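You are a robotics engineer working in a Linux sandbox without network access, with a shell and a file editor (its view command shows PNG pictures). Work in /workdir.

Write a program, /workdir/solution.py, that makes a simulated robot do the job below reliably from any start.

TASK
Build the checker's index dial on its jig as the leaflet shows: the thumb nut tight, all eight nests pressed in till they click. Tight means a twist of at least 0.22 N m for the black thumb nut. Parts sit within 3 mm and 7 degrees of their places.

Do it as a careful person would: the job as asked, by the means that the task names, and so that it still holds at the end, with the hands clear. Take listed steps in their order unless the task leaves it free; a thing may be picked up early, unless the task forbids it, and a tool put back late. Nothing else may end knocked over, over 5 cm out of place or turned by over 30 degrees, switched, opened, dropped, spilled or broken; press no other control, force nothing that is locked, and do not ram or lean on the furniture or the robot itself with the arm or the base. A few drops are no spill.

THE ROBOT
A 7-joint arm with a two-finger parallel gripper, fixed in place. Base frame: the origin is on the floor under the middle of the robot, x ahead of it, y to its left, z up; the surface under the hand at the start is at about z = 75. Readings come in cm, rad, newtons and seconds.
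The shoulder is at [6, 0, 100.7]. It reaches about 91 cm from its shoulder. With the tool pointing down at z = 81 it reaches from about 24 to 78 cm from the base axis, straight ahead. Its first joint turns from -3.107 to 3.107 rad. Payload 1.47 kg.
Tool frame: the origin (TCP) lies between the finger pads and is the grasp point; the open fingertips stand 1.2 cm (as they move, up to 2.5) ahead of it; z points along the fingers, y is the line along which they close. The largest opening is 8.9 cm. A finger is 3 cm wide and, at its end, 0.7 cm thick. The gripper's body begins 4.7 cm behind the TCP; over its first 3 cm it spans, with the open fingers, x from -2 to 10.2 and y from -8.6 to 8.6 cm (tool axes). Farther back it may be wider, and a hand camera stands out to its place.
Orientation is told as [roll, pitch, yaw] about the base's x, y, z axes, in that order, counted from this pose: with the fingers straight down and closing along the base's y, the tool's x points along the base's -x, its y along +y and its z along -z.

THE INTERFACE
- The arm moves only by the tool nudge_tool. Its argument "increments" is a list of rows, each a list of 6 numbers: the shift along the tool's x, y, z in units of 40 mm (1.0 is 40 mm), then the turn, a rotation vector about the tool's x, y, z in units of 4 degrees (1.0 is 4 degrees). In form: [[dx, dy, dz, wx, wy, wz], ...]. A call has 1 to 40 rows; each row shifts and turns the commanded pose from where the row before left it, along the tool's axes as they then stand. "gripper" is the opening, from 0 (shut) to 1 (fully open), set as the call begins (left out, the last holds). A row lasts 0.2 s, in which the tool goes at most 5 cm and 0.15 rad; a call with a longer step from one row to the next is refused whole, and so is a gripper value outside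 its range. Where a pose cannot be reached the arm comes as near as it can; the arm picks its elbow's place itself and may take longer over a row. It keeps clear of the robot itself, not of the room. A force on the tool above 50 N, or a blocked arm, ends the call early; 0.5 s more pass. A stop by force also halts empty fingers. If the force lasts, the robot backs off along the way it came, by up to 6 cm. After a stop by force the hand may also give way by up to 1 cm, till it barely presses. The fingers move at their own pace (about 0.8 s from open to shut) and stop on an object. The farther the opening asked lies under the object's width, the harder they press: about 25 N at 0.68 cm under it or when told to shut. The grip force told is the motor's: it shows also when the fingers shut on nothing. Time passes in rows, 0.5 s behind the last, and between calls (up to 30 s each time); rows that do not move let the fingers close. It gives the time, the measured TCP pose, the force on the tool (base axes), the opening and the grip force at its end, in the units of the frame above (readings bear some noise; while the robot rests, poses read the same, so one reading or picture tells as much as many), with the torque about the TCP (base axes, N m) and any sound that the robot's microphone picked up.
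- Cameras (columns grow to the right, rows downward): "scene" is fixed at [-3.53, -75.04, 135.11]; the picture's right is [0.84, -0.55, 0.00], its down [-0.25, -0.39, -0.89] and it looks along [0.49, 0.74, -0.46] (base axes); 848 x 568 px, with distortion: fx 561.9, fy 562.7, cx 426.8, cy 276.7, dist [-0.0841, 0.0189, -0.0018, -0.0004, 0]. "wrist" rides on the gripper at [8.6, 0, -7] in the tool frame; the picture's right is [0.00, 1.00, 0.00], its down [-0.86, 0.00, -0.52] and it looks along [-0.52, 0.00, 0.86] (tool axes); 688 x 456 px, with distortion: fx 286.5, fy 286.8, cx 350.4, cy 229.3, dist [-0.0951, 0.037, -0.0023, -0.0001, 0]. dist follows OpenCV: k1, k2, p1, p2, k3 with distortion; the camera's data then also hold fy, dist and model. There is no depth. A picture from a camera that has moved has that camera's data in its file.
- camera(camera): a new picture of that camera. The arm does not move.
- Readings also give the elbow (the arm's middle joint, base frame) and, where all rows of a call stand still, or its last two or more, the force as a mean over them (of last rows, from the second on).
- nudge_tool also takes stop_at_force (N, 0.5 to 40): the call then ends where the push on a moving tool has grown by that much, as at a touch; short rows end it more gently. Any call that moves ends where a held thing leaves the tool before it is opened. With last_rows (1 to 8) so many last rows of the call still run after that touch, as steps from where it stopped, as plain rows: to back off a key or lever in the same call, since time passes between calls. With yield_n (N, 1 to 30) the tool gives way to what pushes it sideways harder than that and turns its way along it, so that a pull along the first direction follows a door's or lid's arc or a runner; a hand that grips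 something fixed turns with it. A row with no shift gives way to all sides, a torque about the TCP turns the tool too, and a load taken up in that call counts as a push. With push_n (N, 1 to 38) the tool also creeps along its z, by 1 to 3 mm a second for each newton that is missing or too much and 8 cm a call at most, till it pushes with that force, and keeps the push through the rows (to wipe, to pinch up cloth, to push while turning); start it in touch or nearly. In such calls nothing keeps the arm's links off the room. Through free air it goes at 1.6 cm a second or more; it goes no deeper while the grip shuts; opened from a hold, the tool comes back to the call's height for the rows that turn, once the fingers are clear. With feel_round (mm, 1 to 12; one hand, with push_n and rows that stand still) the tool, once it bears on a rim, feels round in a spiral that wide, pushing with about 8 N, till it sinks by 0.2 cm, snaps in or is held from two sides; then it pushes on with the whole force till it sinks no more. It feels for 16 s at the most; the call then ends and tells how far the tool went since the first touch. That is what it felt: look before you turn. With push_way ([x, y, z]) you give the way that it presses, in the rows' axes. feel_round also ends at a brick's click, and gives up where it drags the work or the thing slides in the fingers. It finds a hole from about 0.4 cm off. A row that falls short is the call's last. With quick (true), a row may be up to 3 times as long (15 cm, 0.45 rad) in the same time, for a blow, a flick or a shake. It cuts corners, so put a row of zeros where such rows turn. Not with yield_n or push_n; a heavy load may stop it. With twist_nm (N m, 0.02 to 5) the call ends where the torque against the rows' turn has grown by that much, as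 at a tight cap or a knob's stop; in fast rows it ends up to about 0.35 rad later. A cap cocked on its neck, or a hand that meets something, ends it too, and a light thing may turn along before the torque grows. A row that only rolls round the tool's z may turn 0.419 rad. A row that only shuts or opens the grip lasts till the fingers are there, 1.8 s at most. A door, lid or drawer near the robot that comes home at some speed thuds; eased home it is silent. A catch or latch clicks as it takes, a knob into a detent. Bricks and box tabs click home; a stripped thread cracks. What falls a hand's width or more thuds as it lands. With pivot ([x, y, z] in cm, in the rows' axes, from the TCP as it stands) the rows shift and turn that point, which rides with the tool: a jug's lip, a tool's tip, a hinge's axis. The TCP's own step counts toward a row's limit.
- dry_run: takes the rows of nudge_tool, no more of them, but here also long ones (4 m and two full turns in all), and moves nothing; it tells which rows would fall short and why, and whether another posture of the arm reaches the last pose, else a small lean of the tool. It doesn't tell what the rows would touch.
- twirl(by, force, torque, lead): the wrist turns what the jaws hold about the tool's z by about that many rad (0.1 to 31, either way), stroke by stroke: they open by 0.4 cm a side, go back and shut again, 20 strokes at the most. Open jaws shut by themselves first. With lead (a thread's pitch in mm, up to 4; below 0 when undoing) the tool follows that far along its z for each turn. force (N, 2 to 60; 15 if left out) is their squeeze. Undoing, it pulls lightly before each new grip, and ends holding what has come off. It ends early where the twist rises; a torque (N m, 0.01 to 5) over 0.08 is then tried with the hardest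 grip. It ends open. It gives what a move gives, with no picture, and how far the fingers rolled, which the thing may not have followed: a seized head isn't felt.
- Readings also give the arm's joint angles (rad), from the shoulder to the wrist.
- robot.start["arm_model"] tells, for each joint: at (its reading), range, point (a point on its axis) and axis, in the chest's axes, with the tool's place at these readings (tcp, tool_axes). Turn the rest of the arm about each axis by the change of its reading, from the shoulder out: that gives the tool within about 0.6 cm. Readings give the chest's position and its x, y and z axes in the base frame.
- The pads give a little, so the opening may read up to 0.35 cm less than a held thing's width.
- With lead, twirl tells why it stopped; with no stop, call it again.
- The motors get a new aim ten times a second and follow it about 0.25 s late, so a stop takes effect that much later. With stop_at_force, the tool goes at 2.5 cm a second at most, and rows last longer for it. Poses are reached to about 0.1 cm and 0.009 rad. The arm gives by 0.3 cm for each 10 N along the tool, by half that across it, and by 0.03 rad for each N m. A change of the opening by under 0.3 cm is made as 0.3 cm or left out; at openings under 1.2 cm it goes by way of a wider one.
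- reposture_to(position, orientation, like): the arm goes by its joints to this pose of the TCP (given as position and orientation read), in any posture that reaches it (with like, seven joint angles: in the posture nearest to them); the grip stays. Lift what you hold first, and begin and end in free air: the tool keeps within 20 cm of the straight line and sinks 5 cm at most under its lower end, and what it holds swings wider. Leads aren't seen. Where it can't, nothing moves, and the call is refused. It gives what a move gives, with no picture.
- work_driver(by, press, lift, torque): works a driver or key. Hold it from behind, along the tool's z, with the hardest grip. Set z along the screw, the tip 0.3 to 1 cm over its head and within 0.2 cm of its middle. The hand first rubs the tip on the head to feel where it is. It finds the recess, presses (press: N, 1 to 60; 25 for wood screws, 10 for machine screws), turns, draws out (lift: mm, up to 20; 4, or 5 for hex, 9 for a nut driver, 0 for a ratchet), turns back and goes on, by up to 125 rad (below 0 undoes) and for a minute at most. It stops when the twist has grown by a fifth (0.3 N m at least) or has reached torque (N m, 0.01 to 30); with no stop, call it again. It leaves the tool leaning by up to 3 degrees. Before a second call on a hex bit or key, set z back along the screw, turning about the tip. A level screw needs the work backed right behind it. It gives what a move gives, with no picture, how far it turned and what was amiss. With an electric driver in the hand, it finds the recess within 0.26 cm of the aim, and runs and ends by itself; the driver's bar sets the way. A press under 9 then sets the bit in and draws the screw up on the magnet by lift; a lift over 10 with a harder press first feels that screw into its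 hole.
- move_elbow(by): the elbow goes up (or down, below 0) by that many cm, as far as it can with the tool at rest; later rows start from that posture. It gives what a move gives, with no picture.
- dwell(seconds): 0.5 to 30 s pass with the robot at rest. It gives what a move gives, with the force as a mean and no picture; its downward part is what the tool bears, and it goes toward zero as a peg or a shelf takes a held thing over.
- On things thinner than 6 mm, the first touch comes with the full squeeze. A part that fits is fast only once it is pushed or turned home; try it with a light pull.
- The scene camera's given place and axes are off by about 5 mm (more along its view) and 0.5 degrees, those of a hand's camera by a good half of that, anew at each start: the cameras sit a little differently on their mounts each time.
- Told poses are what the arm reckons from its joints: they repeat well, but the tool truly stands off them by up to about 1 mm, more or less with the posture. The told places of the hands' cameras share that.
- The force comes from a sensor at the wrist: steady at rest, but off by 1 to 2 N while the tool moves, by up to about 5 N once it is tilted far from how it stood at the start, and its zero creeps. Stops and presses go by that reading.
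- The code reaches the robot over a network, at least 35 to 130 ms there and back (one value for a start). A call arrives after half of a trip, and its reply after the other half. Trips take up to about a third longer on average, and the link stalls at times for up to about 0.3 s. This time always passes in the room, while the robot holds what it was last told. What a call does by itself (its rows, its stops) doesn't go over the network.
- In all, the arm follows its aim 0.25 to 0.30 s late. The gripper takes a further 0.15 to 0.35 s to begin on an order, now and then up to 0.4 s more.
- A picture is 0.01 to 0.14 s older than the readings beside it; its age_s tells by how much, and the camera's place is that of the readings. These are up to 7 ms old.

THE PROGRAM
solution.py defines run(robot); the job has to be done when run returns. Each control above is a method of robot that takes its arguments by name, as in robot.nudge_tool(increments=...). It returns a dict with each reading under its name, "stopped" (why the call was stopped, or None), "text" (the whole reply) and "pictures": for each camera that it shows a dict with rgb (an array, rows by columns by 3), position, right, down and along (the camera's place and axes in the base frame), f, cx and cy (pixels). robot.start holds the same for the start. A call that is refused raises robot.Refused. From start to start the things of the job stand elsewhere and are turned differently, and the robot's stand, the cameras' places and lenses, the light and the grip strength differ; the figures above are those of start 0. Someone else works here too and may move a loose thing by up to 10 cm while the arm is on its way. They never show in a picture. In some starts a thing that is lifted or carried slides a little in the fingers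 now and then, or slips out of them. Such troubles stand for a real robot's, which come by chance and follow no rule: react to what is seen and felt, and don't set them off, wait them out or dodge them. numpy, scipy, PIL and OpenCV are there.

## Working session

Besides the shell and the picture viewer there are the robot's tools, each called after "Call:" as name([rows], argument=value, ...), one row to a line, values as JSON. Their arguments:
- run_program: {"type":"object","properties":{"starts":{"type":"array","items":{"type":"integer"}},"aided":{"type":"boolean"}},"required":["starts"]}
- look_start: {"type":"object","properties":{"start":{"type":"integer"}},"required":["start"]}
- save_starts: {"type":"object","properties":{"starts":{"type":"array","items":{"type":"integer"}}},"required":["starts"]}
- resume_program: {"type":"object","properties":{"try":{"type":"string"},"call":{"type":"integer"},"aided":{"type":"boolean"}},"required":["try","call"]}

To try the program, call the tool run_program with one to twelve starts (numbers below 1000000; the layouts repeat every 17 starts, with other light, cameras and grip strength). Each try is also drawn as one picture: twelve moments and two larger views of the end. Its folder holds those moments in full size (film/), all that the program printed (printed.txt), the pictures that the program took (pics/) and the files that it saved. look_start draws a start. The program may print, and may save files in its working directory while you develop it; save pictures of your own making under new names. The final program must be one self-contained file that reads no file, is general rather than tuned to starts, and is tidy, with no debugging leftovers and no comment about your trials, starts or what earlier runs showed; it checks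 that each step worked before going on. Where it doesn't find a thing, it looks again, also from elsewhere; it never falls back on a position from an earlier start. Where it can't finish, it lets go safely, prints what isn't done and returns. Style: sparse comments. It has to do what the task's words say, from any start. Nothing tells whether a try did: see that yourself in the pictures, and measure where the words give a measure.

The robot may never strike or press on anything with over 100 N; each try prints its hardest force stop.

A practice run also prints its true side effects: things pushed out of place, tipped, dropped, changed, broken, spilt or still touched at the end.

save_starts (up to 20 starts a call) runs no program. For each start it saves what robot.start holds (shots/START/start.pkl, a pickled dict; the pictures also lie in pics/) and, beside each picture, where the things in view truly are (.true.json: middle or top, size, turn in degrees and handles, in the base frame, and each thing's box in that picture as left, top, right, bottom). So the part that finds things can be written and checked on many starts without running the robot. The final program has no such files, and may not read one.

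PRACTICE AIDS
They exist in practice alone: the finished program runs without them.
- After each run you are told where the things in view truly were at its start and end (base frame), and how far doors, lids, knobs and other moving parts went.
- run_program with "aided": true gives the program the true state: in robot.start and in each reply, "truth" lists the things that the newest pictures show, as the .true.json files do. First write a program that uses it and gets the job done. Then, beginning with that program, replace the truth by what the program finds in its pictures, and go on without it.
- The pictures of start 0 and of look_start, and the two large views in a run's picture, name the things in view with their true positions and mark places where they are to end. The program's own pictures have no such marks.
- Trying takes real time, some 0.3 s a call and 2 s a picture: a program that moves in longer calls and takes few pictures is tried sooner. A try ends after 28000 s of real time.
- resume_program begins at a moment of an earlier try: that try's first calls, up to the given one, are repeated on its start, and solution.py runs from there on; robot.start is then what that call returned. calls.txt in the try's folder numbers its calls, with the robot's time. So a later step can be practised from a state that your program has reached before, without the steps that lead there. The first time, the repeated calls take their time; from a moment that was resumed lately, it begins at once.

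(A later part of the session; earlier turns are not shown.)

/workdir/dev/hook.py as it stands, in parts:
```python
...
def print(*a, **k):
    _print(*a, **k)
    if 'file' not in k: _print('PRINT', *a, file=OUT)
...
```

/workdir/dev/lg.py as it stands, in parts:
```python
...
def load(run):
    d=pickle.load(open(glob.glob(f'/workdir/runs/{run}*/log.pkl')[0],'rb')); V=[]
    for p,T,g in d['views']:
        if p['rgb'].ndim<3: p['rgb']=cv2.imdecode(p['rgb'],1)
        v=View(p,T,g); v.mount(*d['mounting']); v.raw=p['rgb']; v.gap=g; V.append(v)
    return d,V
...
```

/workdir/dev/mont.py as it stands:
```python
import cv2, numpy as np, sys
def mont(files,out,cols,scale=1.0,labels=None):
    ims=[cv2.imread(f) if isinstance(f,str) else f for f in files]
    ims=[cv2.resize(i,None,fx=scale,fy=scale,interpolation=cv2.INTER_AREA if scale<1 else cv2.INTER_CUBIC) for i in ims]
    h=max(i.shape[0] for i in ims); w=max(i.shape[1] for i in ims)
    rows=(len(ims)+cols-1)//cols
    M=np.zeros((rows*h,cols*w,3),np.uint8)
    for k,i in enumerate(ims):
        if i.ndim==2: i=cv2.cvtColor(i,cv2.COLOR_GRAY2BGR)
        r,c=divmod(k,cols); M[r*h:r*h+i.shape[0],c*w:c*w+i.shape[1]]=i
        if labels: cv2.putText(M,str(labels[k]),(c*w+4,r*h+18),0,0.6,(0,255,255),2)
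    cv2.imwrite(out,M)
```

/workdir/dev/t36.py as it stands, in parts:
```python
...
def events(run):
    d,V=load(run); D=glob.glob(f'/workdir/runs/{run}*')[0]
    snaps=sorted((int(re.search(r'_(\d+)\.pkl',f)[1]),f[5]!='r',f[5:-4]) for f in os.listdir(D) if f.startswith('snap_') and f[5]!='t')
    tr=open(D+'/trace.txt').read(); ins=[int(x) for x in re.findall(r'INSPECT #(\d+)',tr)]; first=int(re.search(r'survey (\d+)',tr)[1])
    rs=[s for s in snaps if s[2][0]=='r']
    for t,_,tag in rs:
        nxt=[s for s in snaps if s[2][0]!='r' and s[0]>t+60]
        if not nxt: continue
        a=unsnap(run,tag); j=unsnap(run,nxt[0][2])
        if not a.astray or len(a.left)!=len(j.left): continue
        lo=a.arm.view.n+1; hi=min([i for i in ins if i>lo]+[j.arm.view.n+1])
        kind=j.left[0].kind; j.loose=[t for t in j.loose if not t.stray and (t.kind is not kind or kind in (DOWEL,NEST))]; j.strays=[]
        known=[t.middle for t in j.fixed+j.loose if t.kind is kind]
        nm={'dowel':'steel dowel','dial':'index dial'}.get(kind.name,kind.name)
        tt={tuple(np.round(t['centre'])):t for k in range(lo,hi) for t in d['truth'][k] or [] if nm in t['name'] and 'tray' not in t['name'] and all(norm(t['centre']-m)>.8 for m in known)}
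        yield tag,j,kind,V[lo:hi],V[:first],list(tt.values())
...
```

View /workdir/dev/o.png

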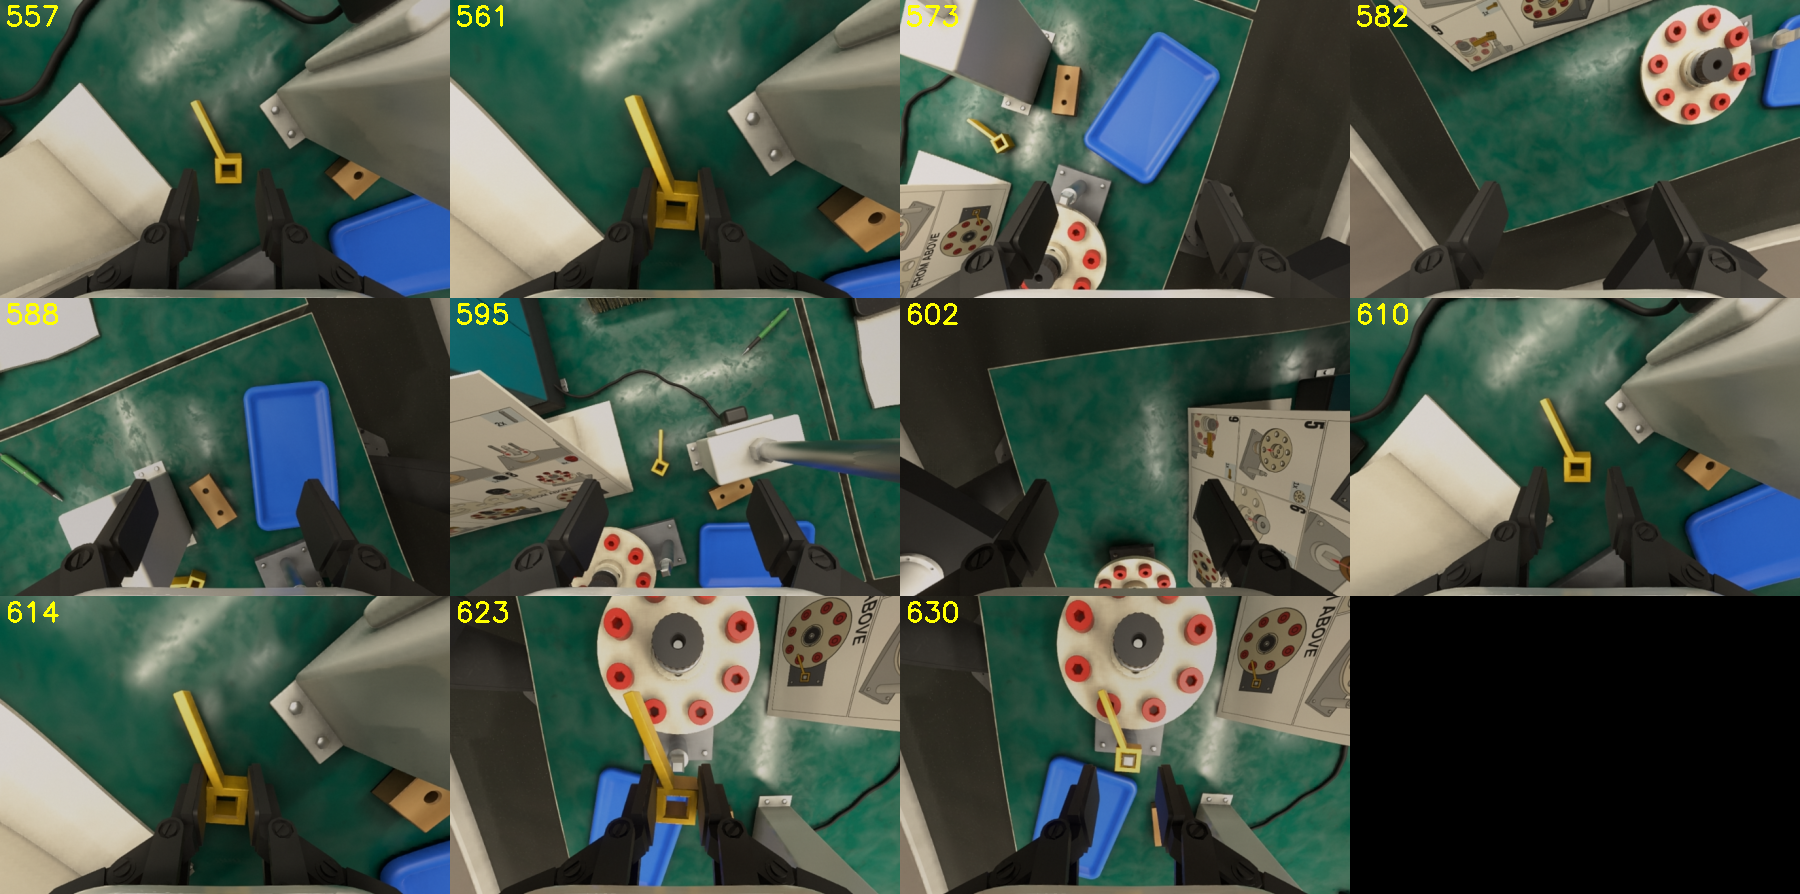

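```bash
cd /workdir && for f in runs/0[123]*/trace.txt; do n=$(echo $f | sed 's/.*start//; s/\/.*//'); awk -v r="$f L$((n%17))" '/== gate/{g=1} g&&/pick \[/{p=$0} g&&/fit pick/{q=$0} g&&/held \[/{print r, p, q, $0; exit}' $f; done | sed 's/runs\///; s/\/trace.txt//' | tr -s ' ' | cut -c1-200 | sort -k2,2V
```

```text
016_start17 L0 pick [40.87 20.95 0. ] turn [234. 0.] fit pick #133 gate 0.71 [-0.17 0.01 0. ] [ 0. 0. -1.2] held [-0.11 0. 2.99] 2.6
024_start17 L0 pick [40.84 20.86 0. ] turn [234. 16.] fit pick #72 gate 0.80 [0.02 0.01 0. ] [ 0. 0. -0.5] held [-0.26 0. 3.25] 2.6
029_start17 L0 pick [40.85 20.85 0. ] turn [234. 16.] fit pick #70 gate 0.76 [-0.02 -0.01 0. ] [ 0. 0. -0.2] held [-0.17 -0. 3.29] 2.6
017_start18 L1 pick [13.72 13.73 0. ] turn [147. 0.] fit pick #75 gate 0.84 [0.01 0.04 0. ] [ 0. 0. -0.5] held [0.05 0. 2.9 ] 2.59
029_start18 L1 pick [13.71 13.78 0. ] turn [148. -0.] fit pick #338 gate 0.85 [-0.02 -0.01 0. ] [ 0. 0. -1.] held [-0.03 0. 2.93] 2.59
015_start19 L2 pick [37.41 3.61 0. ] turn [55. 0.] fit pick #81 gate 0.86 [-0.07 0.01 0. ] [ 0. 0. -1.3] held [0.03 0. 2.92] 2.6
029_start19 L2 pick [37.39 3.44 0. ] turn [56. -0.] fit pick #70 gate 0.98 [0.04 0.02 0. ] [ 0. 0. -0.7] held [-0.04 -0. 2.89] 2.6
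016_start20 L3 pick [39.47 20.2 0. ] turn [167. 0.] fit pick #80 gate 0.59 [-0.03 -0.02 0. ] [ 0. 0. -0.4] held [-0.04 0. 3. ] 2.59
029_start20 L3 pick [39.51 20.17 0. ] turn [79. -8.] fit pick #70 gate 0.98 [-0.01 0.04 0. ] [0. 0. 0.1] held [-1.27 0. 3.3 ] 2.59
015_start21 L4 pick [42.59 4.95 0. ] turn [174. 0.] fit pick #81 gate 0.62 [0.06 0.03 0. ] [ 0. 0. -0.] held [-0.03 0. 2.95] 2.6
029_start21 L4 pick [42.56 4.98 0. ] turn [174. -0.] fit pick #70 gate 0.62 [ 0.04 -0.02 0. ] [ 0. 0. -0.5] held [ 0.03 -0. 2.99] 2.6
034_start21 L4 pick [42.63 4.94 0. ] turn [175. -0.] fit pick #245 gate 0.57 [ 0.07 -0.04 0. ] [ 0. 0. -0.3] held [0.01 0. 3.01] 2.6
016_start22 L5 pick [36.23 9.35 0. ] turn [125. 0.] fit pick #81 gate 0.84 [0.11 0.04 0. ] [0. 0. 0.2] held [-1.43 0. 2.83] 2.63
029_start22 L5 pick [36.19 9.31 0. ] turn [124. -0.] fit pick #70 gate 0.83 [-0.01 0.06 0. ] [ 0. 0. -0.2] held [-1.58 0. 2.99] 2.59
016_start23 L6 pick [41.67 14.29 0. ] turn [148. 0.] fit pick #83 gate 0.54 [0.04 0. 0. ] [ 0. 0. -0.6] held [-0.01 0. 2.91] 2.6
029_start23 L6 pick [41.67 14.22 0. ] turn [148. -0.] fit pick #73 gate 0.65 [-0.04 0.04 0. ] [ 0. 0. -0.1] held [-0.06 0. 2.99] 2.6
016_start24 L7 pick [39.6 3.02 0. ] turn [202. 0.] fit pick #85 gate 0.61 [-0.03 0.02 0. ] [ 0. 0. -0.5] held [-0.09 0. 2.87] 2.6
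029_start24 L7 pick [39.68 3.09 0. ] turn [202. -0.] fit pick #77 gate 0.64 [-0.02 -0.08 0. ] [ 0. 0. -0.3] held [-0.05 0. 2.97] 2.6
016_start25 L8 pick [15.73 15.69 0. ] turn [47. 0.] fit pick #149 gate 0.92 [-0. -0.01 0. ] [ 0. 0. -0.6] held [0.1 0. 2.95] 2.6
017_start25 L8 pick [15.75 15.71 0. ] turn [47. 0.] fit pick #75 gate 0.88 [-0.09 0.07 0. ] [ 0. 0. -0.7] held [-0.03 0. 2.89] 2.6
017_start26 L9 pick [36.95 8.87 0. ] turn [68. -8.] fit pick #74 gate 0.93 [0.08 0.07 0. ] [ 0. 0. -0.5] held [0. 0. 3.11] 2.59
028_start9 L9 pick [37. 8.85 0. ] turn [68. -8.] fit pick #279 gate 0.99 [0.02 0. 0. ] [0. 0. 0.1] held [ 0.12 -0. 3.09] 2.61
024_start27 L10 pick [11.06 14.16 0. ] turn [49. 0.] fit pick #83 gate 0.81 [ 0. -0.06 0. ] [0. 0. 0.6] held [0.01 0. 3.03] 2.6
017_start28 L11 pick [13.8 16.02 0. ] turn [155. 16.] fit pick #80 gate 0.44 [0.06 0.11 0. ] [ 0. 0. -1.2] held [-1.53 0. 2.89] 2.72
017_start29 L12 pick [44.12 15.08 0. ] turn [190. 16.] fit pick #89 gate 0.57 [-0.09 -0.03 0. ] [0. 0. 0.5] held [-1.67 0. 2.95] 2.6
017_start30 L13 pick [43.74 8.47 0. ] turn [222. 0.] fit pick #76 gate 0.66 [0.07 0.1 0. ] [0. 0. 0.1] held [0.08 0. 3. ] 2.6
024_start31 L14 pick [38.52 9.04 0. ] turn [48. 0.] fit pick #72 gate 0.88 [-0.01 0.03 0. ] [0. 0. 0.1] held [-0.04 0. 2.98] 2.59
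017_start32 L15 pick [40.5 9.35 0. ] turn [184. 8.] fit pick #80 gate 0.68 [ 0.06 -0.04 0. ] [0. 0. 0.3] held [-0.01 0. 3.1 ] 2.59
017_start33 L16 pick [40.04 10.86 0. ] turn [215. 8.] fit pick #76 gate 0.82 [ 0. -0.02 0. ] [ 0. 0. -0.5] held [-0.11 0. 3.25] 2.6
```

```bash
cd /workdir/dev && cat > t44.py <<'E'
from lg import *
ALL=pickle.load(open('ALL.pkl','rb')); J=pickle.load(open('J.pkl','rb'))
print(type(ALL[11]), ALL[11].keys() if isinstance(ALL[11],dict) else [type(x) for x in ALL[11]]); print(str(ALL[11])[:1500])
E
python t44.py; grep -l ALL.pkl *.py; sed -n 1,30p t40.py
```

```text
<class 'list'> [<class 'dict'>, <class 'dict'>, <class 'dict'>, <class 'dict'>, <class 'dict'>, <class 'dict'>, <class 'dict'>, <class 'dict'>, <class 'dict'>, <class 'dict'>, <class 'dict'>, <class 'dict'>, <class 'dict'>, <class 'dict'>, <class 'dict'>, <class 'dict'>]
[{'name': 'bronze thrust ring', 'centre': [43.2, 47.6, 75.5], 'size': [5.4, 5.4, 1.0], 'yaw': -147.0, 'tilt': 0, 'foot_top_z': [75.0, 76.0]}, {'name': 'dial hub', 'centre': [38.2, 56.1, 76.2], 'size': [5.6, 5.6, 2.4], 'yaw': 145.0, 'tilt': 0, 'foot_top_z': [75.0, 77.4]}, {'name': 'index dial', 'centre': [23.3, 48.3, 76.1], 'size': [17.0, 17.0, 2.2], 'yaw': 55.0, 'tilt': 0, 'foot_top_z': [75.0, 77.2]}, {'name': 'steel clamp ring', 'centre': [23.2, 69.4, 75.5], 'size': [4.6, 4.6, 1.0], 'yaw': -62.0, 'tilt': 0, 'foot_top_z': [75.0, 76.0]}, {'name': 'steel dowel', 'centre': [68.6, 26.0, 77.4], 'size': [0.8, 0.8, 3.8], 'yaw': -34.0, 'tilt': 0, 'foot_top_z': [75.5, 79.3]}, {'name': 'steel dowel', 'centre': [72.3, 23.6, 77.4], 'size': [0.8, 0.8, 3.8], 'yaw': -34.0, 'tilt': 0, 'foot_top_z': [75.5, 79.3]}, {'name': 'yellow reject gate', 'centre': [70.1, 41.0, 76.0], 'size': [8.1, 4.7, 2.0], 'yaw': -172.0, 'tilt': 0, 'foot_top_z':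 [75.0, 77.0]}, {'name': 'red nest', 'centre': [54.8, 18.0, 76.3], 'size': [2.6, 2.6, 2.0], 'yaw': -61.0, 'tilt': 0, 'foot_top_z': [75.3, 77.3]}, {'name': 'red nest', 'centre': [57.3, 13.5, 76.3], 'size': [2.6, 2.6, 2.0], 'yaw': -61.0, 'tilt': 0, 'foot_top_z': [75.3, 77.3]}, {'name': 'red nest', 'centre': [59.9, 9.0, 76.3], 'size': [2.6, 2.6, 2.0], 'yaw': -61.0, 'tilt': 0, 'foot_top_z': [75.3, 77.3]}, {'name': 'red nest', 'centre': [62.5, 4.4, 76.3], 'size': [2.6, 2.6, 2.0], 'yaw': -61.0, 'tilt': 0, 'foot_top_z': [75.3, 77.3]}, {'name': 'red nest', 'centre': [
t11.py
t12.py
t13.py
t44.py
from t16 import *
import os
seed=int(sys.argv[1]); rng=np.random.default_rng(seed)
runs=['029_start%d'%k for k in range(17,25)]
def lean_pose(kind):
    side=rng.integers(4); along=rng.uniform(-1,1); s=rng.uniform(1.05,1.9)*kind.radius; th=np.arcsin(1.2/s)
    edge=[pose(3.75+9*along,-4.95,0,-np.pi/2),pose(3.75+9*along,4.95,0,np.pi/2),pose(-5.93,4.5*along,0,np.pi),pose(13.45,4.5*along,0,0)][side]
    return edge@pose(s*np.cos(th),0,0,0,th)@pose(-kind.radius,0,0,rng.uniform(0,6.3))
t_end=time.time()+520
while time.time()<t_end:
    run=rng.choice(runs); step=rng.choice([0,1,2,2,3,3,5,6,9])
    j=unsnap(run,f'{step}_'); j.arm=FakeArm(j.arm); kind=j.left[0].kind; place=j.place_of(j.left[0])
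    j.loose.remove(next(t for t in j.loose if t.kind is kind)); so=j.solids()
    for _ in range(100):
        if kind in (THRUST_RING,CLAMP_RING) or kind is HUB and rng.random()<.5: T=j.jig@lean_pose(kind); how='lean'
        else:
            T=j.jig@pose(rng.uniform(-10,18),rng.uniform(-10,10),0,rng.uniform(0,6.3),np.pi/2)@pose(*-kind.middle); how='lie'
            sk=np.vstack([s.skin(.3) for s in Thing(kind,T).solids()]); g=grounded(sk*[1,1,0]+[0,0,75+rng.choice([2,9])],so)[:,2]
            if np.ptp(g)>0.01 or g[0]>82: continue
            T=raised(T,g[0]-sk[:,2].min())
        t=Thing(kind,T,True); sk=np.vstack([s.skin(.3) for s in t.solids()])
        if min(s.gap(sk).min() for s in so)>-0.08: break
    else: continue
    j.loose.append(t); t0=time.time(); res=None
    if t.lies and kind is not DOWEL:
        if choose_turn(t,j.free_spots(t),j.solids(but=t)): res='turn'
    elif j.direct_way(t,t.T,place)[0][0]<np.inf: res='direct'
    if not res:
        try: j.way_closer(t,place); res='closer'
        except Trouble: res='FAIL'+str(len(odd_grasps(t,j.solids(but=t),rng)))
```

```bash
cd /workdir && cmp solution.py dev/final_v2.py && echo same && wc -l solution.py && ls runs | tail -15 && cat dev/ends.py
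```

```text
same
1686 solution.py
042_start6065
043_start11120
043_start6065
044_start200
044_start201
044_start202
044_start203
044_start204
044_start205
044_start206
044_start207
044_start208
044_start209
044_start215
044_start216
import sys,glob,json,cv2,numpy as np,re
ims=[]
for d in sorted(glob.glob(f'/workdir/runs/{sys.argv[1]}_*')):
    f=sorted(glob.glob(d+'/pics/*_wrist.png'),key=lambda p:int(re.search(r'(\d+)_wrist',p)[1]))[-1]
    im=cv2.resize(cv2.imread(f),None,fx=.68,fy=.68,interpolation=cv2.INTER_AREA); cv2.putText(im,d.split('start')[-1],(5,25),0,.9,(0,255,255),2); ims.append(im)
while len(ims)%4: ims.append(0*ims[0])
cv2.imwrite('/workdir/dev/o.png',np.vstack([np.hstack(ims[k:k+4]) for k in range(0,len(ims),4)]))
```

```bash
cd /workdir && sed -n 1,520p solution.py
```

```text
"""Builds the index dial on its jig. Lengths are in cm, angles in rad, poses are 4 x 4 in the base frame."""
from collections import deque
from copy import copy
from dataclasses import dataclass, replace
from functools import cached_property, lru_cache
from itertools import product

import cv2
import numpy as np
from scipy.optimize import least_squares
from scipy.sparse.csgraph import dijkstra
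from scipy.spatial import KDTree
from scipy.spatial.transform import Rotation

BENCH = 75.0
SHOULDER = np.array([6.0, 0.0, 100.7])
FULL_OPENING = 8.9
WRIST_LIMIT = 3.05
UP = np.array([0.0, 0.0, 1.0])
FINGERS_DOWN = np.diag([-1.0, 1.0, -1.0])
rad = np.radians
inv = np.linalg.inv
norm = np.linalg.norm


class Trouble(Exception):
    """A step went wrong in a way that a new attempt may mend."""


class GiveUp(Exception):
    """The job cannot be finished."""


# ---------------------------------------------------------------- geometry

def wrap(angle, period=2 * np.pi):
    return (angle + period / 2) % period - period / 2


def unit(vectors):
    return vectors / (norm(vectors, axis=-1, keepdims=True) + 1e-12)


def dot(a, b):
    return (a * b).sum(-1, keepdims=True)


def pose(x=0.0, y=0.0, z=0.0, yaw=0.0, pitch=0.0, roll=0.0):
    T = np.eye(4)
    T[:3, :3] = Rotation.from_euler('xyz', [roll, pitch, yaw]).as_matrix()
    T[:3, 3] = x, y, z
    return T


def yaw_of(T):
    return np.arctan2(T[1, 0], T[0, 0])


def tilt_of(T):
    return np.arccos(np.clip(T[2, 2], -1, 1))


def apply(T, points):
    return np.asarray(points, float) @ T[:3, :3].T + T[:3, 3]


def raised(T, height):
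    return pose(z=height) @ T


def nudged(T, step, frame):
    """T shifted along the frame's axes and turned about them."""
    change = np.eye(4)
    change[:3, :3], change[:3, 3] = Rotation.from_rotvec(step[3:]).as_matrix(), step[:3]
    return frame @ change @ inv(frame) @ T


def distance(A, B):
    return norm(A[:3, 3] - B[:3, 3])


@dataclass
class Solid:
    """A box whose upright edges may be rounded, down to a cylinder."""
    T: np.ndarray
    half: np.ndarray
    radius: float = 0.0

    def at(self, T):
        return Solid(T @ self.T, self.half, self.radius)

    def grown(self, margin):
        return Solid(self.T, self.half + margin, self.radius + margin)

    def filled(self):
        """The solid with the room under it, which a hand that comes from above cannot use."""
        depth = max(self.T[2, 3] - self.half[2] - BENCH, 0) / 2 * (self.T[2, 2] > 0.999)
        return Solid(raised(self.T, -depth), self.half + depth * UP, self.radius) if depth else self

    def local(self, points):
        return (points - self.T[:3, 3]) @ self.T[:3, :3]

    def gap(self, points):
        q = np.abs(self.local(points)) - self.half
        side = q[..., :2] + self.radius
        side = norm(np.maximum(side, 0), axis=-1) + np.minimum(side.max(-1), 0) - self.radius
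        return np.hypot(np.maximum(side, 0), np.maximum(q[..., 2], 0)) + np.minimum(np.maximum(side, q[..., 2]), 0)

    def hides(self, eye, points):
        start = self.local(eye)
        way = self.local(points) - start + 1e-9
        a, b = (-self.half - start) / way, (self.half - start) / way
        enter, leave = np.minimum(a, b).max(-1), np.maximum(a, b).min(-1)
        enter, leave = np.maximum(enter, 0), np.minimum(leave, 1)
        if self.radius < self.half[:2].max():
            return enter < leave
        nearest = np.clip(-(way[..., :2] @ start[:2]) / (way[..., :2] ** 2).sum(-1), enter, leave)
        return (enter < leave) & (norm(start[:2] + nearest[..., None] * way[..., :2], axis=-1) < self.radius)

    def base(self):
        """The outline of its underside."""
        x, y, z = self.half
        rows = circle(x, -z, n=int(12 * x) + 12) if self.radius else rectangle(-x, x, -y, y, -z)
        return np.c_[apply(self.T, rows[:, :3]), rows[:, 3:6] @ self.T[:3, :3].T, rows[:, 6]]

    def skin(self, spacing):
        axes = [np.linspace(-h, h, int(np.ceil(2 * h / spacing)) + 1) for h in self.half]
        grid = np.stack(np.meshgrid(*axes), -1).reshape(-1, 3)
        grid = grid[np.isclose(np.abs(grid), self.half).any(1)]
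        core = np.clip(grid[:, :2], self.radius - self.half[:2], self.half[:2] - self.radius)
        rim = grid[:, :2] - core
        grid[:, :2] = core + rim * np.minimum(1, self.radius / (norm(rim, axis=1, keepdims=True) + 1e-9))
        return apply(self.T, grid)


def box(x0, x1, y0, y1, z0, z1, radius=0.0):
    low, high = np.array([x0, y0, z0], float), np.array([x1, y1, z1], float)
    return Solid(pose(*(low + high) / 2), np.abs(high - low) / 2, radius)


def cylinder(r, z0, z1, x=0.0, y=0.0):
    return box(x - r, x + r, y - r, y + r, z0, z1, r)


# An outline is an array of rows: a point, the level normal that points out of the part, and
# a flag for edges at the foot of a wall, which show only where the wall faces the camera.

def circle(r, z, x=0.0, y=0.0, n=36, hole=False, foot=False):
    a = (np.arange(n) + 0.5) * 2 * np.pi / n
    out = np.c_[np.cos(a), np.sin(a), np.zeros(n)]
    return np.c_[out * r + [x, y, z], -out if hole else out, np.full(n, foot)]


def lines(corners, z, spacing=0.35, foot=False):
    """Edges from corner to corner, with the part on their left."""
    rows = []
    for a, b in zip(np.array(corners[:-1], float), np.array(corners[1:], float)):
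        length = norm(b - a)
        way = (b - a) / length
        for t in np.linspace(0.15, length - 0.15, max(2, round(length / spacing))):
            rows.append([*(a + t * way), z, way[1], -way[0], 0, foot])
    return np.array(rows)


def rectangle(x0, x1, y0, y1, z, spacing=0.35, hole=False):
    corners = [(x0, y0), (x1, y0), (x1, y1), (x0, y1), (x0, y0)]
    return lines(corners[::-1] if hole else corners, z, spacing)


# ---------------------------------------------------------------- the things of the job

BRIGHT, RED, BLUE, NOT_GREEN = (0.6, 0.2, 0.2), (1.0, 0.0, 0.0), (0.0, -1.0, 1.0), (1.0, -1.0, 0.0)


@dataclass(eq=False)
class Kind:
    name: str
    outline: np.ndarray
    level: float                # height of the face that is searched for
    channel: tuple              # mix of colours in which that face stands out
    solids: tuple = ()
    period: float = 0.0         # turn after which it looks the same; 0 if round
    colour: str = ''
    width: float = 0.0          # across the grip
    band: tuple = (0.0, 0.0)    # heights between which the fingers may hold it
    offsets: tuple = (0.0,)     # how far off the middle of the pads it may be held
    drop: float = 0.0           # height over its seat at which the hand can go no lower

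    @property
    def top(self):
        return self.outline[self.outline[:, 6] == 0]

    @cached_property
    def rims(self):
        return np.vstack([self.top] + [solid.base() for solid in self.solids])

    @property
    def radius(self):
        return norm(self.outline[:, :2], axis=1).max()

    @property
    def middle(self):
        return self.level / 2 * UP

    def edges(self, eye):
        """Points and directions of the clear edges that show from an eye above, all in the thing's own frame."""
        facing = dot(unit(eye - self.outline[:, :3]), self.outline[:, 3:6])[:, 0] > 0.3
        rows = self.outline[facing | (self.outline[:, 6] == 0)]
        return rows[:, :3], np.cross(UP, rows[:, 3:6])

    def all_edges(self, eye):
        """The same for an eye on any side, with the flanks."""
        flanks = [side * s.radius * unit(np.cross(UP, eye)) + (s.T[2, 3] + z) * UP for s in self.solids if s.radius
                  for side in (-1, 1) for z in np.arange(0.15 - s.half[2], s.half[2] - 0.1, 0.2)]
        points = np.vstack([self.rims[:, :3], *flanks])
        ways = np.vstack([np.cross(UP, self.rims[:, 3:6])] + [UP] * len(flanks))
        rays = points + np.array([0.2, 0.5, 1, 2, 3])[:, None, None] * unit(eye - points)
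        shown = np.min([solid.gap(rays) for solid in self.solids], axis=(0, 1)) > -0.03
        return points[shown], ways[shown]


POST, DOWEL_CIRCLE, NEST_CIRCLE = 11.0, 1.9, 6.4
NEST_PLACES = [(NEST_CIRCLE * np.cos(a), NEST_CIRCLE * np.sin(a)) for a in rad(22.5 + 45 * np.arange(8))]
NUT_TORQUE, THREAD_LEAD = 0.3, 1.5     # N m, mm
BLADE = pose(yaw=rad(205))

JIG = Kind('jig', np.vstack([rectangle(-5.93, 13.45, -4.95, 4.95, 1.18, 0.6), circle(2.46, 2.0, n=48),
                             circle(1.16, 7.77, POST, n=24), rectangle(POST - 0.5, POST + 0.5, -0.5, 0.5, 10, 0.25),
                             circle(0.4, 9.5, n=12)]), 1.18, BRIGHT,
           (box(-6, 13.5, -5, 5, 0, 1.2), *[cylinder(0.45, 0, 1.6, x, y) for x in (-4.8, 12.3) for y in (-3.8, 3.8)],
            cylinder(2.5, 0, 2), box(-0.7, 0.7, -1, 1, 0, 5.2), cylinder(0.6, 0, 9.5),
            cylinder(1.2, 0, 7.8, POST), box(POST - 0.7, POST + 0.7, -0.7, 0.7, 0, 10)), 2 * np.pi)
LEAFLET = Kind('leaflet', lines([(-21, 1.5), (-21, 0), (21, 0), (21, 1.5)], 0.3, 0.5), 0.3, RED,
               (box(-21.5, 21.5, 0, 1, 0, 30).at(pose(roll=rad(-27))), box(-21.5, 21.5, 0.2, 19.5, 0, 1),
                box(-21.5, 21.5, 9, 19.5, 0, 18)), 2 * np.pi)
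MAST = Kind('mast', np.vstack([lines([(-8, 5.6), (-8, 0), (-6, 0)], 0.2), lines([(-6, 0), (6, 0)], 0.2),
                               lines([(6, 0), (8, 0), (8, 2)], 0.2)]), 0.2, RED,
            (box(-6, 6, -0.1, 6.1, 0, 16.5), box(-8, 8, 0, 6, 0, 0.7), cylinder(1.4, 0, 90, 0, 3)), 2 * np.pi)
BLOCK = Kind('dowel block', rectangle(-4.22, 4.22, -1.99, 1.99, 1.8), 1.8, RED,
             (box(-4.2, 4.2, -2, 2, 0, 1.8),), np.pi, 'warm')
TRAY = Kind('nest tray', rectangle(-12.3, 12.3, -7.35, 7.35, 1.2, 0.6), 1.2, BLUE,
            (box(-11, 11, -6.1, 6.1, 0, 0.3), *[box(-12.3, 12.3, 6.1 * s, 7.35 * s, 0, 1.4) for s in (-1, 1)],
             *[box(11 * s, 12.3 * s, -7.35, 7.35, 0, 1.4) for s in (-1, 1)]), np.pi, 'blue')

THRUST_RING = Kind('thrust ring', np.vstack([circle(2.69, 1, n=48), circle(1.27, 0.94, n=28, hole=True),
                                             circle(2.68, 0.1, foot=True)]), 1.0, RED,
                   (cylinder(2.7, 0, 1),), 0, 'warm', 5.4, (0.25, 1.0), drop=0.55)
HUB = Kind('hub', np.vstack([circle(2.8, 2.37, n=48), rectangle(-0.8, 0.8, -1.1, 1.1, 2.4, 0.25, hole=True),
                             *[circle(0.5, 2.4, x, n=12, hole=True) for x in (-DOWEL_CIRCLE, DOWEL_CIRCLE)],
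                             circle(2.79, 0.05, foot=True)]), 2.4, BRIGHT,
           (cylinder(2.8, 0, 2.4),), np.pi, 'pale', 5.6, (0.35, 2.4))
DOWEL = Kind('dowel', np.vstack([circle(0.29, 3.79, n=16), circle(0.4, 3.67, n=16, foot=True),
                                 circle(0.4, 0.1, n=40, foot=True)]), 3.8, BRIGHT,
             (cylinder(0.4, 0, 3.8),), 0, 'pale', 0.8, (1.65, 3.8), (0.75, -0.75), drop=1.0)
DIAL = Kind('dial', np.vstack([circle(8.5, 0.78, n=72), *[circle(1.0, 0.78, *p, n=14, hole=True) for p in NEST_PLACES],
                               circle(0.66, 2.16, n=16, hole=True),
                               *[circle(0.46, 2.16, x, n=16, hole=True) for x in (-DOWEL_CIRCLE, DOWEL_CIRCLE)]]),
            0.78, BRIGHT, (cylinder(8.5, 0, 0.8), cylinder(2.7, 0.8, 2.2)), np.pi, 'pale', 5.4, (1.0, 2.2))
CLAMP_RING = Kind('clamp ring', np.vstack([circle(2.29, 0.97, n=48), circle(0.73, 1, n=24, hole=True),
                                           circle(2.27, 0.03, foot=True)]), 1.0, BRIGHT,
                  (cylinder(2.3, 0, 1),), 0, 'pale', 4.6, (0.2, 1.0), (0.0, -1.0))
NUT = Kind('thumb nut', np.vstack([circle(2.06, 2.2, n=48), circle(0.59, 2.2, n=16, hole=True),
                                   circle(2.08, 0.82, foot=True)]), 2.2, NOT_GREEN,
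           (cylinder(2.1, 0.8, 2.2), cylinder(1.15, 0, 0.8)), 0, 'dark', 4.2, (0.5, 2.2))
NEST = Kind('nest', np.vstack([circle(1.3, 2), circle(0.49, 1.96, n=12, hole=True),
                               circle(1.01, 0.28, n=24, foot=True)]), 2.0, RED,
            (cylinder(1.3, 0.8, 2), cylinder(0.95, 0, 0.8)), 0, 'red', 2.6, (0.65, 2.0), drop=0.3)
BLADE_CORNERS = apply(BLADE, [(1.7, -0.25, 0), (7.4, -0.25, 0), (7.4, 0.25, 0), (1.7, 0.25, 0)])[:, :2]
GATE = Kind('gate', np.vstack([lines([(-1.3, -1.3), (1.3, -1.3), (1.3, 1.3), (-1.3, 1.3), (-1.3, -0.2)], 2, 0.25),
                               rectangle(-0.85, 0.85, -0.85, 0.85, 2, 0.3, hole=True), lines(BLADE_CORNERS, 2)]),
            2.0, RED, (box(-1.3, 1.3, -1.3, 1.3, 0, 2), box(1, 7.4, -0.25, 0.25, 0, 2).at(BLADE)),
            2 * np.pi, 'warm', 2.6, (0.4, 2.0), (0.0, 1.45, -1.45))
TWO_FACED = THRUST_RING, HUB, DOWEL, CLAMP_RING

CHECKER = box(-42, 3, 31, 70, 0, 46)
COLUMN = cylinder(7.5, 60, 112, *SHOULDER[:2])


@dataclass(eq=False)
class Thing:
    kind: Kind
    T: np.ndarray
    stray: bool = False         # has fallen and does not stand as it did

    @property
    def middle(self):
        return apply(self.T, self.kind.middle)

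    @property
    def lies(self):
        return tilt_of(self.T) > rad(40)

    def solids(self):
        return [solid.at(self.T) for solid in self.kind.solids]


def flipped(kind, T):
    return T @ pose(z=kind.level, roll=np.pi)


def fingertip(opening):
    """How far the fingertips stand ahead of the TCP."""
    return np.sqrt(5.5 ** 2 - (opening / 2 - 0.9) ** 2) - 2.96


@lru_cache(maxsize=None)
def hand_solids(opening):
    y, tip = opening / 2, fingertip(opening)
    solids = [box(-2.3, 2.3, -5, 5, -8, -4.7, 1.5), box(-3.4, 3.4, -5.5, 5.5, -13, -8, 2.5)]
    for side in (-1, 1):
        for half, thick, far, near in ((1.5, 0.8, 0, 2), (1.5, 1.3, 2, 4), (1.4, 3.2, 4, 6), (1.2, 4.2, 6, 9)):
            solids.append(box(-half, half, side * y, side * (y + thick), tip - near, tip - far))
    return solids


@lru_cache(maxsize=None)
def hand_points(opening, spacing):
    others = [box(-5.6, -2.5, -1.6, 1.6, -12.8, -8.3), box(7.2, 11, -1.8, 1.8, -9.3, -5.3), box(3, 7.2, -1, 1, -13, -9),
              cylinder(4.0, -20, -13), box(-1.3, 1.3, -5.8, 5.8, -18, -15.3), cylinder(4.6, -30, -20)]
    return np.vstack([s.skin(spacing if min(s.half) < 0.7 else 2 * spacing) for s in hand_solids(opening) + others])


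# ---------------------------------------------------------------- vision

class View:
    """A picture of the wrist camera, with the hand's pose when it was taken."""

    def __init__(self, picture, tool, opening):
        self.rgb = cv2.GaussianBlur(picture['rgb'].astype(np.float32), (0, 0), 0.7)
        self.focal = np.array([picture['f'], picture['fy']])
        self.centre = np.array([picture['cx'], picture['cy']])
        self.dist = picture['dist']
        self.told = pose(*picture['position'])
        axes = np.array([picture['right'], picture['down'], picture['along']], float).T
        self.told[:3, :3] = Rotation.from_matrix(axes).as_matrix()
        self.T = self.told
        self.tool = tool
        self.screens = [s.grown(0.06).at(tool) for s in hand_solids(round(opening, 1))]

    @cached_property
    def grain(self):
        """How clear an edge runs through each pixel, and its direction as a doubled angle."""
        dx, dy = (cv2.Sobel(self.rgb, -1, *order) / 8 for order in ((1, 0), (0, 1)))
        xx, yy, xy = (cv2.GaussianBlur(square.sum(2), (0, 0), 0.8) for square in (dx * dx, dy * dy, dx * dy))
        return np.dstack([xx - yy, 2 * xy]) / (xx + yy + 1e-3)[..., None] * (1 - 6 / (np.sqrt(xx + yy) + 6))[..., None]

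    def mount(self, error, offset=(0, 0, 0)):
        self.T = pose(*offset) @ nudged(self.told, error, self.told)

    def moved(self, tool):
        """The view that the camera would have from another pose of the hand."""
        other, change = copy(self), tool @ inv(self.tool)
        other.tool, other.T, other.screens = tool, change @ self.T, [s.at(change) for s in self.screens]
        return other

    def project(self, points):
        q = (points - self.T[:3, 3]) @ self.T[:3, :3]
        x, y = np.moveaxis(q[..., :2] / np.maximum(q[..., 2:], 0.5), -1, 0)
        k1, k2, p1, p2, k3 = self.dist
        r2 = x * x + y * y
        gain = 1 + r2 * (k1 + r2 * (k2 + r2 * k3))
        bent = [x * gain + 2 * p1 * x * y + p2 * (r2 + 2 * x * x), y * gain + p1 * (r2 + 2 * y * y) + 2 * p2 * x * y]
        return np.stack(bent, -1) * self.focal + self.centre

    def sees(self, points, screens=()):
        eye, pixels = self.T[:3, 3], self.project(points)
        shown = ((pixels > 5) & (pixels < np.array(self.rgb.shape[1::-1]) - 6)).all(-1)
        shown &= (points - eye) @ self.T[:3, 2] > 0.5 * norm(points - eye, axis=-1)
        for solid in [*self.screens, *screens]:
            shown[shown] = ~solid.hides(eye, points[shown])
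        return shown

    def sample(self, pixels):
        return cv2.remap(self.rgb, pixels.astype(np.float32), None, cv2.INTER_CUBIC)

    def match(self, kind, T, shifts, screens=()):
        """How much of the thing's outline runs along edges at each shift of its pose, and how long that outline is."""
        points, ways = kind.all_edges(apply(inv(T), self.T[:3, 3]))
        if not len(points):
            return np.zeros(len(shifts)), 0.0
        points, ahead = apply(T, points), apply(T, points + 0.01 * ways)
        along = (self.project(ahead) - self.project(points)) @ [1, 1j]
        weights = abs(along) / abs(along).max() * self.sees(points, screens)
        grain = cv2.remap(self.grain, self.project(points + shifts).astype(np.float32), None, cv2.INTER_LINEAR)
        return -(grain @ [1, -1j] * (along / abs(along)) ** 2).real @ weights, weights.sum()

    def trace(self, edges, T, reach, screens=()):
        """Looks across each visible point of the thing's outline for the strongest edge within reach pixels."""
        points, ways = edges(apply(inv(T), self.T[:3, 3]))
        shown = self.sees(apply(T, points), screens)
        points, ways = points[shown], ways[shown]
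        if not shown.any():
            return points, np.zeros((0, 2)), np.zeros((0, 2)), np.zeros(0, bool)
        pixels = self.project(apply(T, points))
        across = unit(self.project(apply(T, points + 0.01 * ways)) - pixels)[:, ::-1] * [1, -1]
        steps = np.arange(-reach - 1, reach + 1.01, 0.25)
        profile = self.sample(pixels[:, None] + across[:, None] * steps[:, None])
        slope, steps = norm(profile[:, 4:] - profile[:, :-4], axis=2), steps[3:-3]
        before, here, after = slope[:, :-2], slope[:, 1:-1], slope[:, 2:]
        peaks = np.where((here >= before) & (here > after), here, 0)
        best = np.arange(len(points)), np.argmax(np.sqrt(peaks) * np.exp(-0.5 * (steps / reach) ** 2), axis=1)
        bend = np.minimum(before[best] - 2 * here[best] + after[best], -1e-6)
        shift = steps[best[1]] + 0.25 * np.clip(0.5 * (before[best] - after[best]) / bend, -1, 1)
        floor = np.maximum(4.0, 0.04 * profile.mean((1, 2)))
        return points, pixels + across * shift[:, None], across, peaks[best] > floor


def misfit(views, found, T):
    return [((v.project(apply(T, points)) - at) * across).sum(1)[good]
            for v, (points, at, across, good) in zip(views, found)]


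def fit(views, kind, guess, spread, reaches=(5, 3, 2), screens=(), frame=None, start=np.zeros(6), edges=None):
    """Fits the outline to the edges. Gives the pose and the share of its visible points that lie on an edge.

    spread tells how far the pose may be expected to stray from the guess, along and about the frame's axes."""
    frame = pose(*guess[:3, 3]) if frame is None else frame
    spread = np.array(spread, float)
    free = np.eye(6)[:, spread > 0] * spread[spread > 0]
    x = start[spread > 0] / spread[spread > 0]
    for reach in reaches:
        found = [v.trace(edges or kind.edges, nudged(guess, free @ x, frame), reach, screens) for v in views]

        def residuals(x):
            return np.concatenate(misfit(views, found, nudged(guess, free @ x, frame)) + [0.5 * x])
        x = least_squares(residuals, x, loss='cauchy', f_scale=max(0.5, reach / 4), max_nfev=12).x
    T = nudged(guess, free @ x, frame)
    visible = sum(len(f[0]) for f in found)
    close = sum((np.abs(r) < 1).sum() for r in misfit(views, found, T))
    return T, close / max(visible, 0.3 * len(kind.outline))


def calibrate(views, jig):
    """Finds the camera's mounting error together with the jig's pose, from views of it from several sides."""
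    views = [v for v in views if v.sees(apply(jig, JIG.outline[:, :3])).mean() > 0.5]
    spread = np.array([0.5, 0.5, 0.8, 0.008, 0.008, 0.008, 1, 1, 0.1])
    # The told camera places are tied to the told TCP by a lever and a small constant offset.
    lever = np.vstack([np.c_[v.told[:3, :3], np.eye(3)[:, :2]] for v in views])
    apart = np.concatenate([v.tool[:3, 3] - v.told[:3, 3] for v in views])
    offset = np.r_[np.linalg.lstsq(lever, apart, rcond=None)[0][3:], 0]

    def settle(x):
        for v in views:
            v.mount(x[:6] * spread[:6], offset)
        return pose(*x[6:8], 0) @ jig @ pose(yaw=x[8] * spread[8])
    x = np.zeros(9)
    for reach in (14, 10, 7, 4, 3, 2, 2):
        T = settle(x)
        found = [v.trace(JIG.edges, T, reach) for v in views]
        x = least_squares(lambda x: np.concatenate(misfit(views, found, settle(x)) + [0.5 * x]),
                          x, loss='cauchy', f_scale=max(0.4, reach / 4), max_nfev=15).x
    T = settle(x)
    shares = [(np.abs(r) < 1).sum() / max(len(f[0]), 1) for r, f in zip(misfit(views, found, T), found)]
    return (x[:6] * spread[:6], offset), T, np.median(shares)


def plane_grid(frame, area, z, cell):
    x, y = np.meshgrid(np.arange(area[0], area[1], cell), np.arange(area[2], area[3], cell))
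    return apply(frame, np.stack([x, y, np.full_like(x, z)], -1))


def grounded(points, solids):
    """The points moved up or down to the top of whatever is there, unless that hangs over them."""
    flat, height = points * [1, 1, 0], np.full(points.shape[:-1], BENCH)
    for solid in solids:
        middle, half = solid.T[2, 3], solid.half[2]
        over = (solid.gap(flat + middle * UP) < 0) & (middle - half < points[..., 2] + 1)
        height = np.maximum(height, over * (middle + half))
    return flat + height[..., None] * UP


def search(views, kind, frame, area, screens=(), yaws=None, count=4, cell=0.2):
    """Matches the kind's outline all over an area of the frame's plane. Gives the best (score, pose) pairs."""
    grid = plane_grid(frame, area, kind.level, cell)
    slopes, weights = np.zeros(grid.shape[:2] + (2,), np.float32), np.full(grid.shape[:2], 1e-9, np.float32)
    for v in views:
        flat = cv2.GaussianBlur(v.sample(v.project(grid)) @ np.float32(kind.channel), (0, 0), 0.8)
        slope = np.dstack([cv2.Sobel(flat, -1, 1, 0), cv2.Sobel(flat, -1, 0, 1)]) / 8
        weight = v.sees(grid, screens) * (30 / norm(grid - v.T[:3, 3], axis=-1)) ** 4
        slopes += slope / (norm(slope, axis=2, keepdims=True) + 3) * weight[..., None]
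        weights += weight
    slopes /= weights[..., None]
    outline = kind.top[np.abs(kind.top[:, 2] - kind.level) < 1]
    half = int(norm(outline[:, :2], axis=1).max() / cell) + 1
    if yaws is None:
        yaws = np.arange(0, max(kind.period, 1e-3), min(rad(10), 2.5 / half))
    best, best_yaw = np.zeros_like(weights), np.zeros_like(weights)
    for yaw in yaws:
        turn = pose(yaw=yaw)[:2, :2]
        column, row = (np.round(outline[:, :2] @ turn.T / cell).astype(int) + half).T
        kernel = np.zeros((2 * half + 1, 2 * half + 1, 2), np.float32)
        np.add.at(kernel, (row, column), -outline[:, 3:5] @ turn.T / len(outline))
        score = sum(cv2.filter2D(slopes[..., k], -1, kernel[..., k], borderType=cv2.BORDER_CONSTANT) for k in (0, 1))
        best_yaw[score > best] = yaw
        best = np.maximum(best, score)
    hits = []
    for _ in range(count):
        _, score, _, (column, row) = cv2.minMaxLoc(best)
        hits.append((score, pose(*grid[row, column, :2], frame[2, 3], yaw_of(frame) + best_yaw[row, column])))
        cv2.circle(best, (column, row), int(1.8 / cell), 0, -1)
    return hits


def face_colour(views, kind, T, screens=()):
    rim = kind.top[np.abs(kind.top[:, 2] - kind.level) < 0.1]
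    points = apply(T, rim[:, :3] - 0.25 * rim[:, 3:6])
    samples = [v.sample(v.project(points)[None])[0][v.sees(points, screens)] for v in views]
    return np.median(np.vstack(samples + [np.zeros((1, 3))]), axis=0)


def dial_by_its_dowel_holes(views, T):
    """The nest holes repeat every 45 degrees; the dark dowel holes tell those turns apart."""
    turns = [T @ pose(yaw=yaw) for yaw in rad([0, 45, 90, 135])]
    holes = np.array([apply(turn, [(-DOWEL_CIRCLE, 0, 2.1), (DOWEL_CIRCLE, 0, 2.1)]) for turn in turns])
    light = sum(v.sample(v.project(holes)).sum((1, 2)) for v in views if v.sees(holes).all())
    return turns[np.argmin(light)]


def pose_in_hand(view, kind, believed):
    """The held part's pose and the fit's share. It may have slid down or turned between the fingers."""
```

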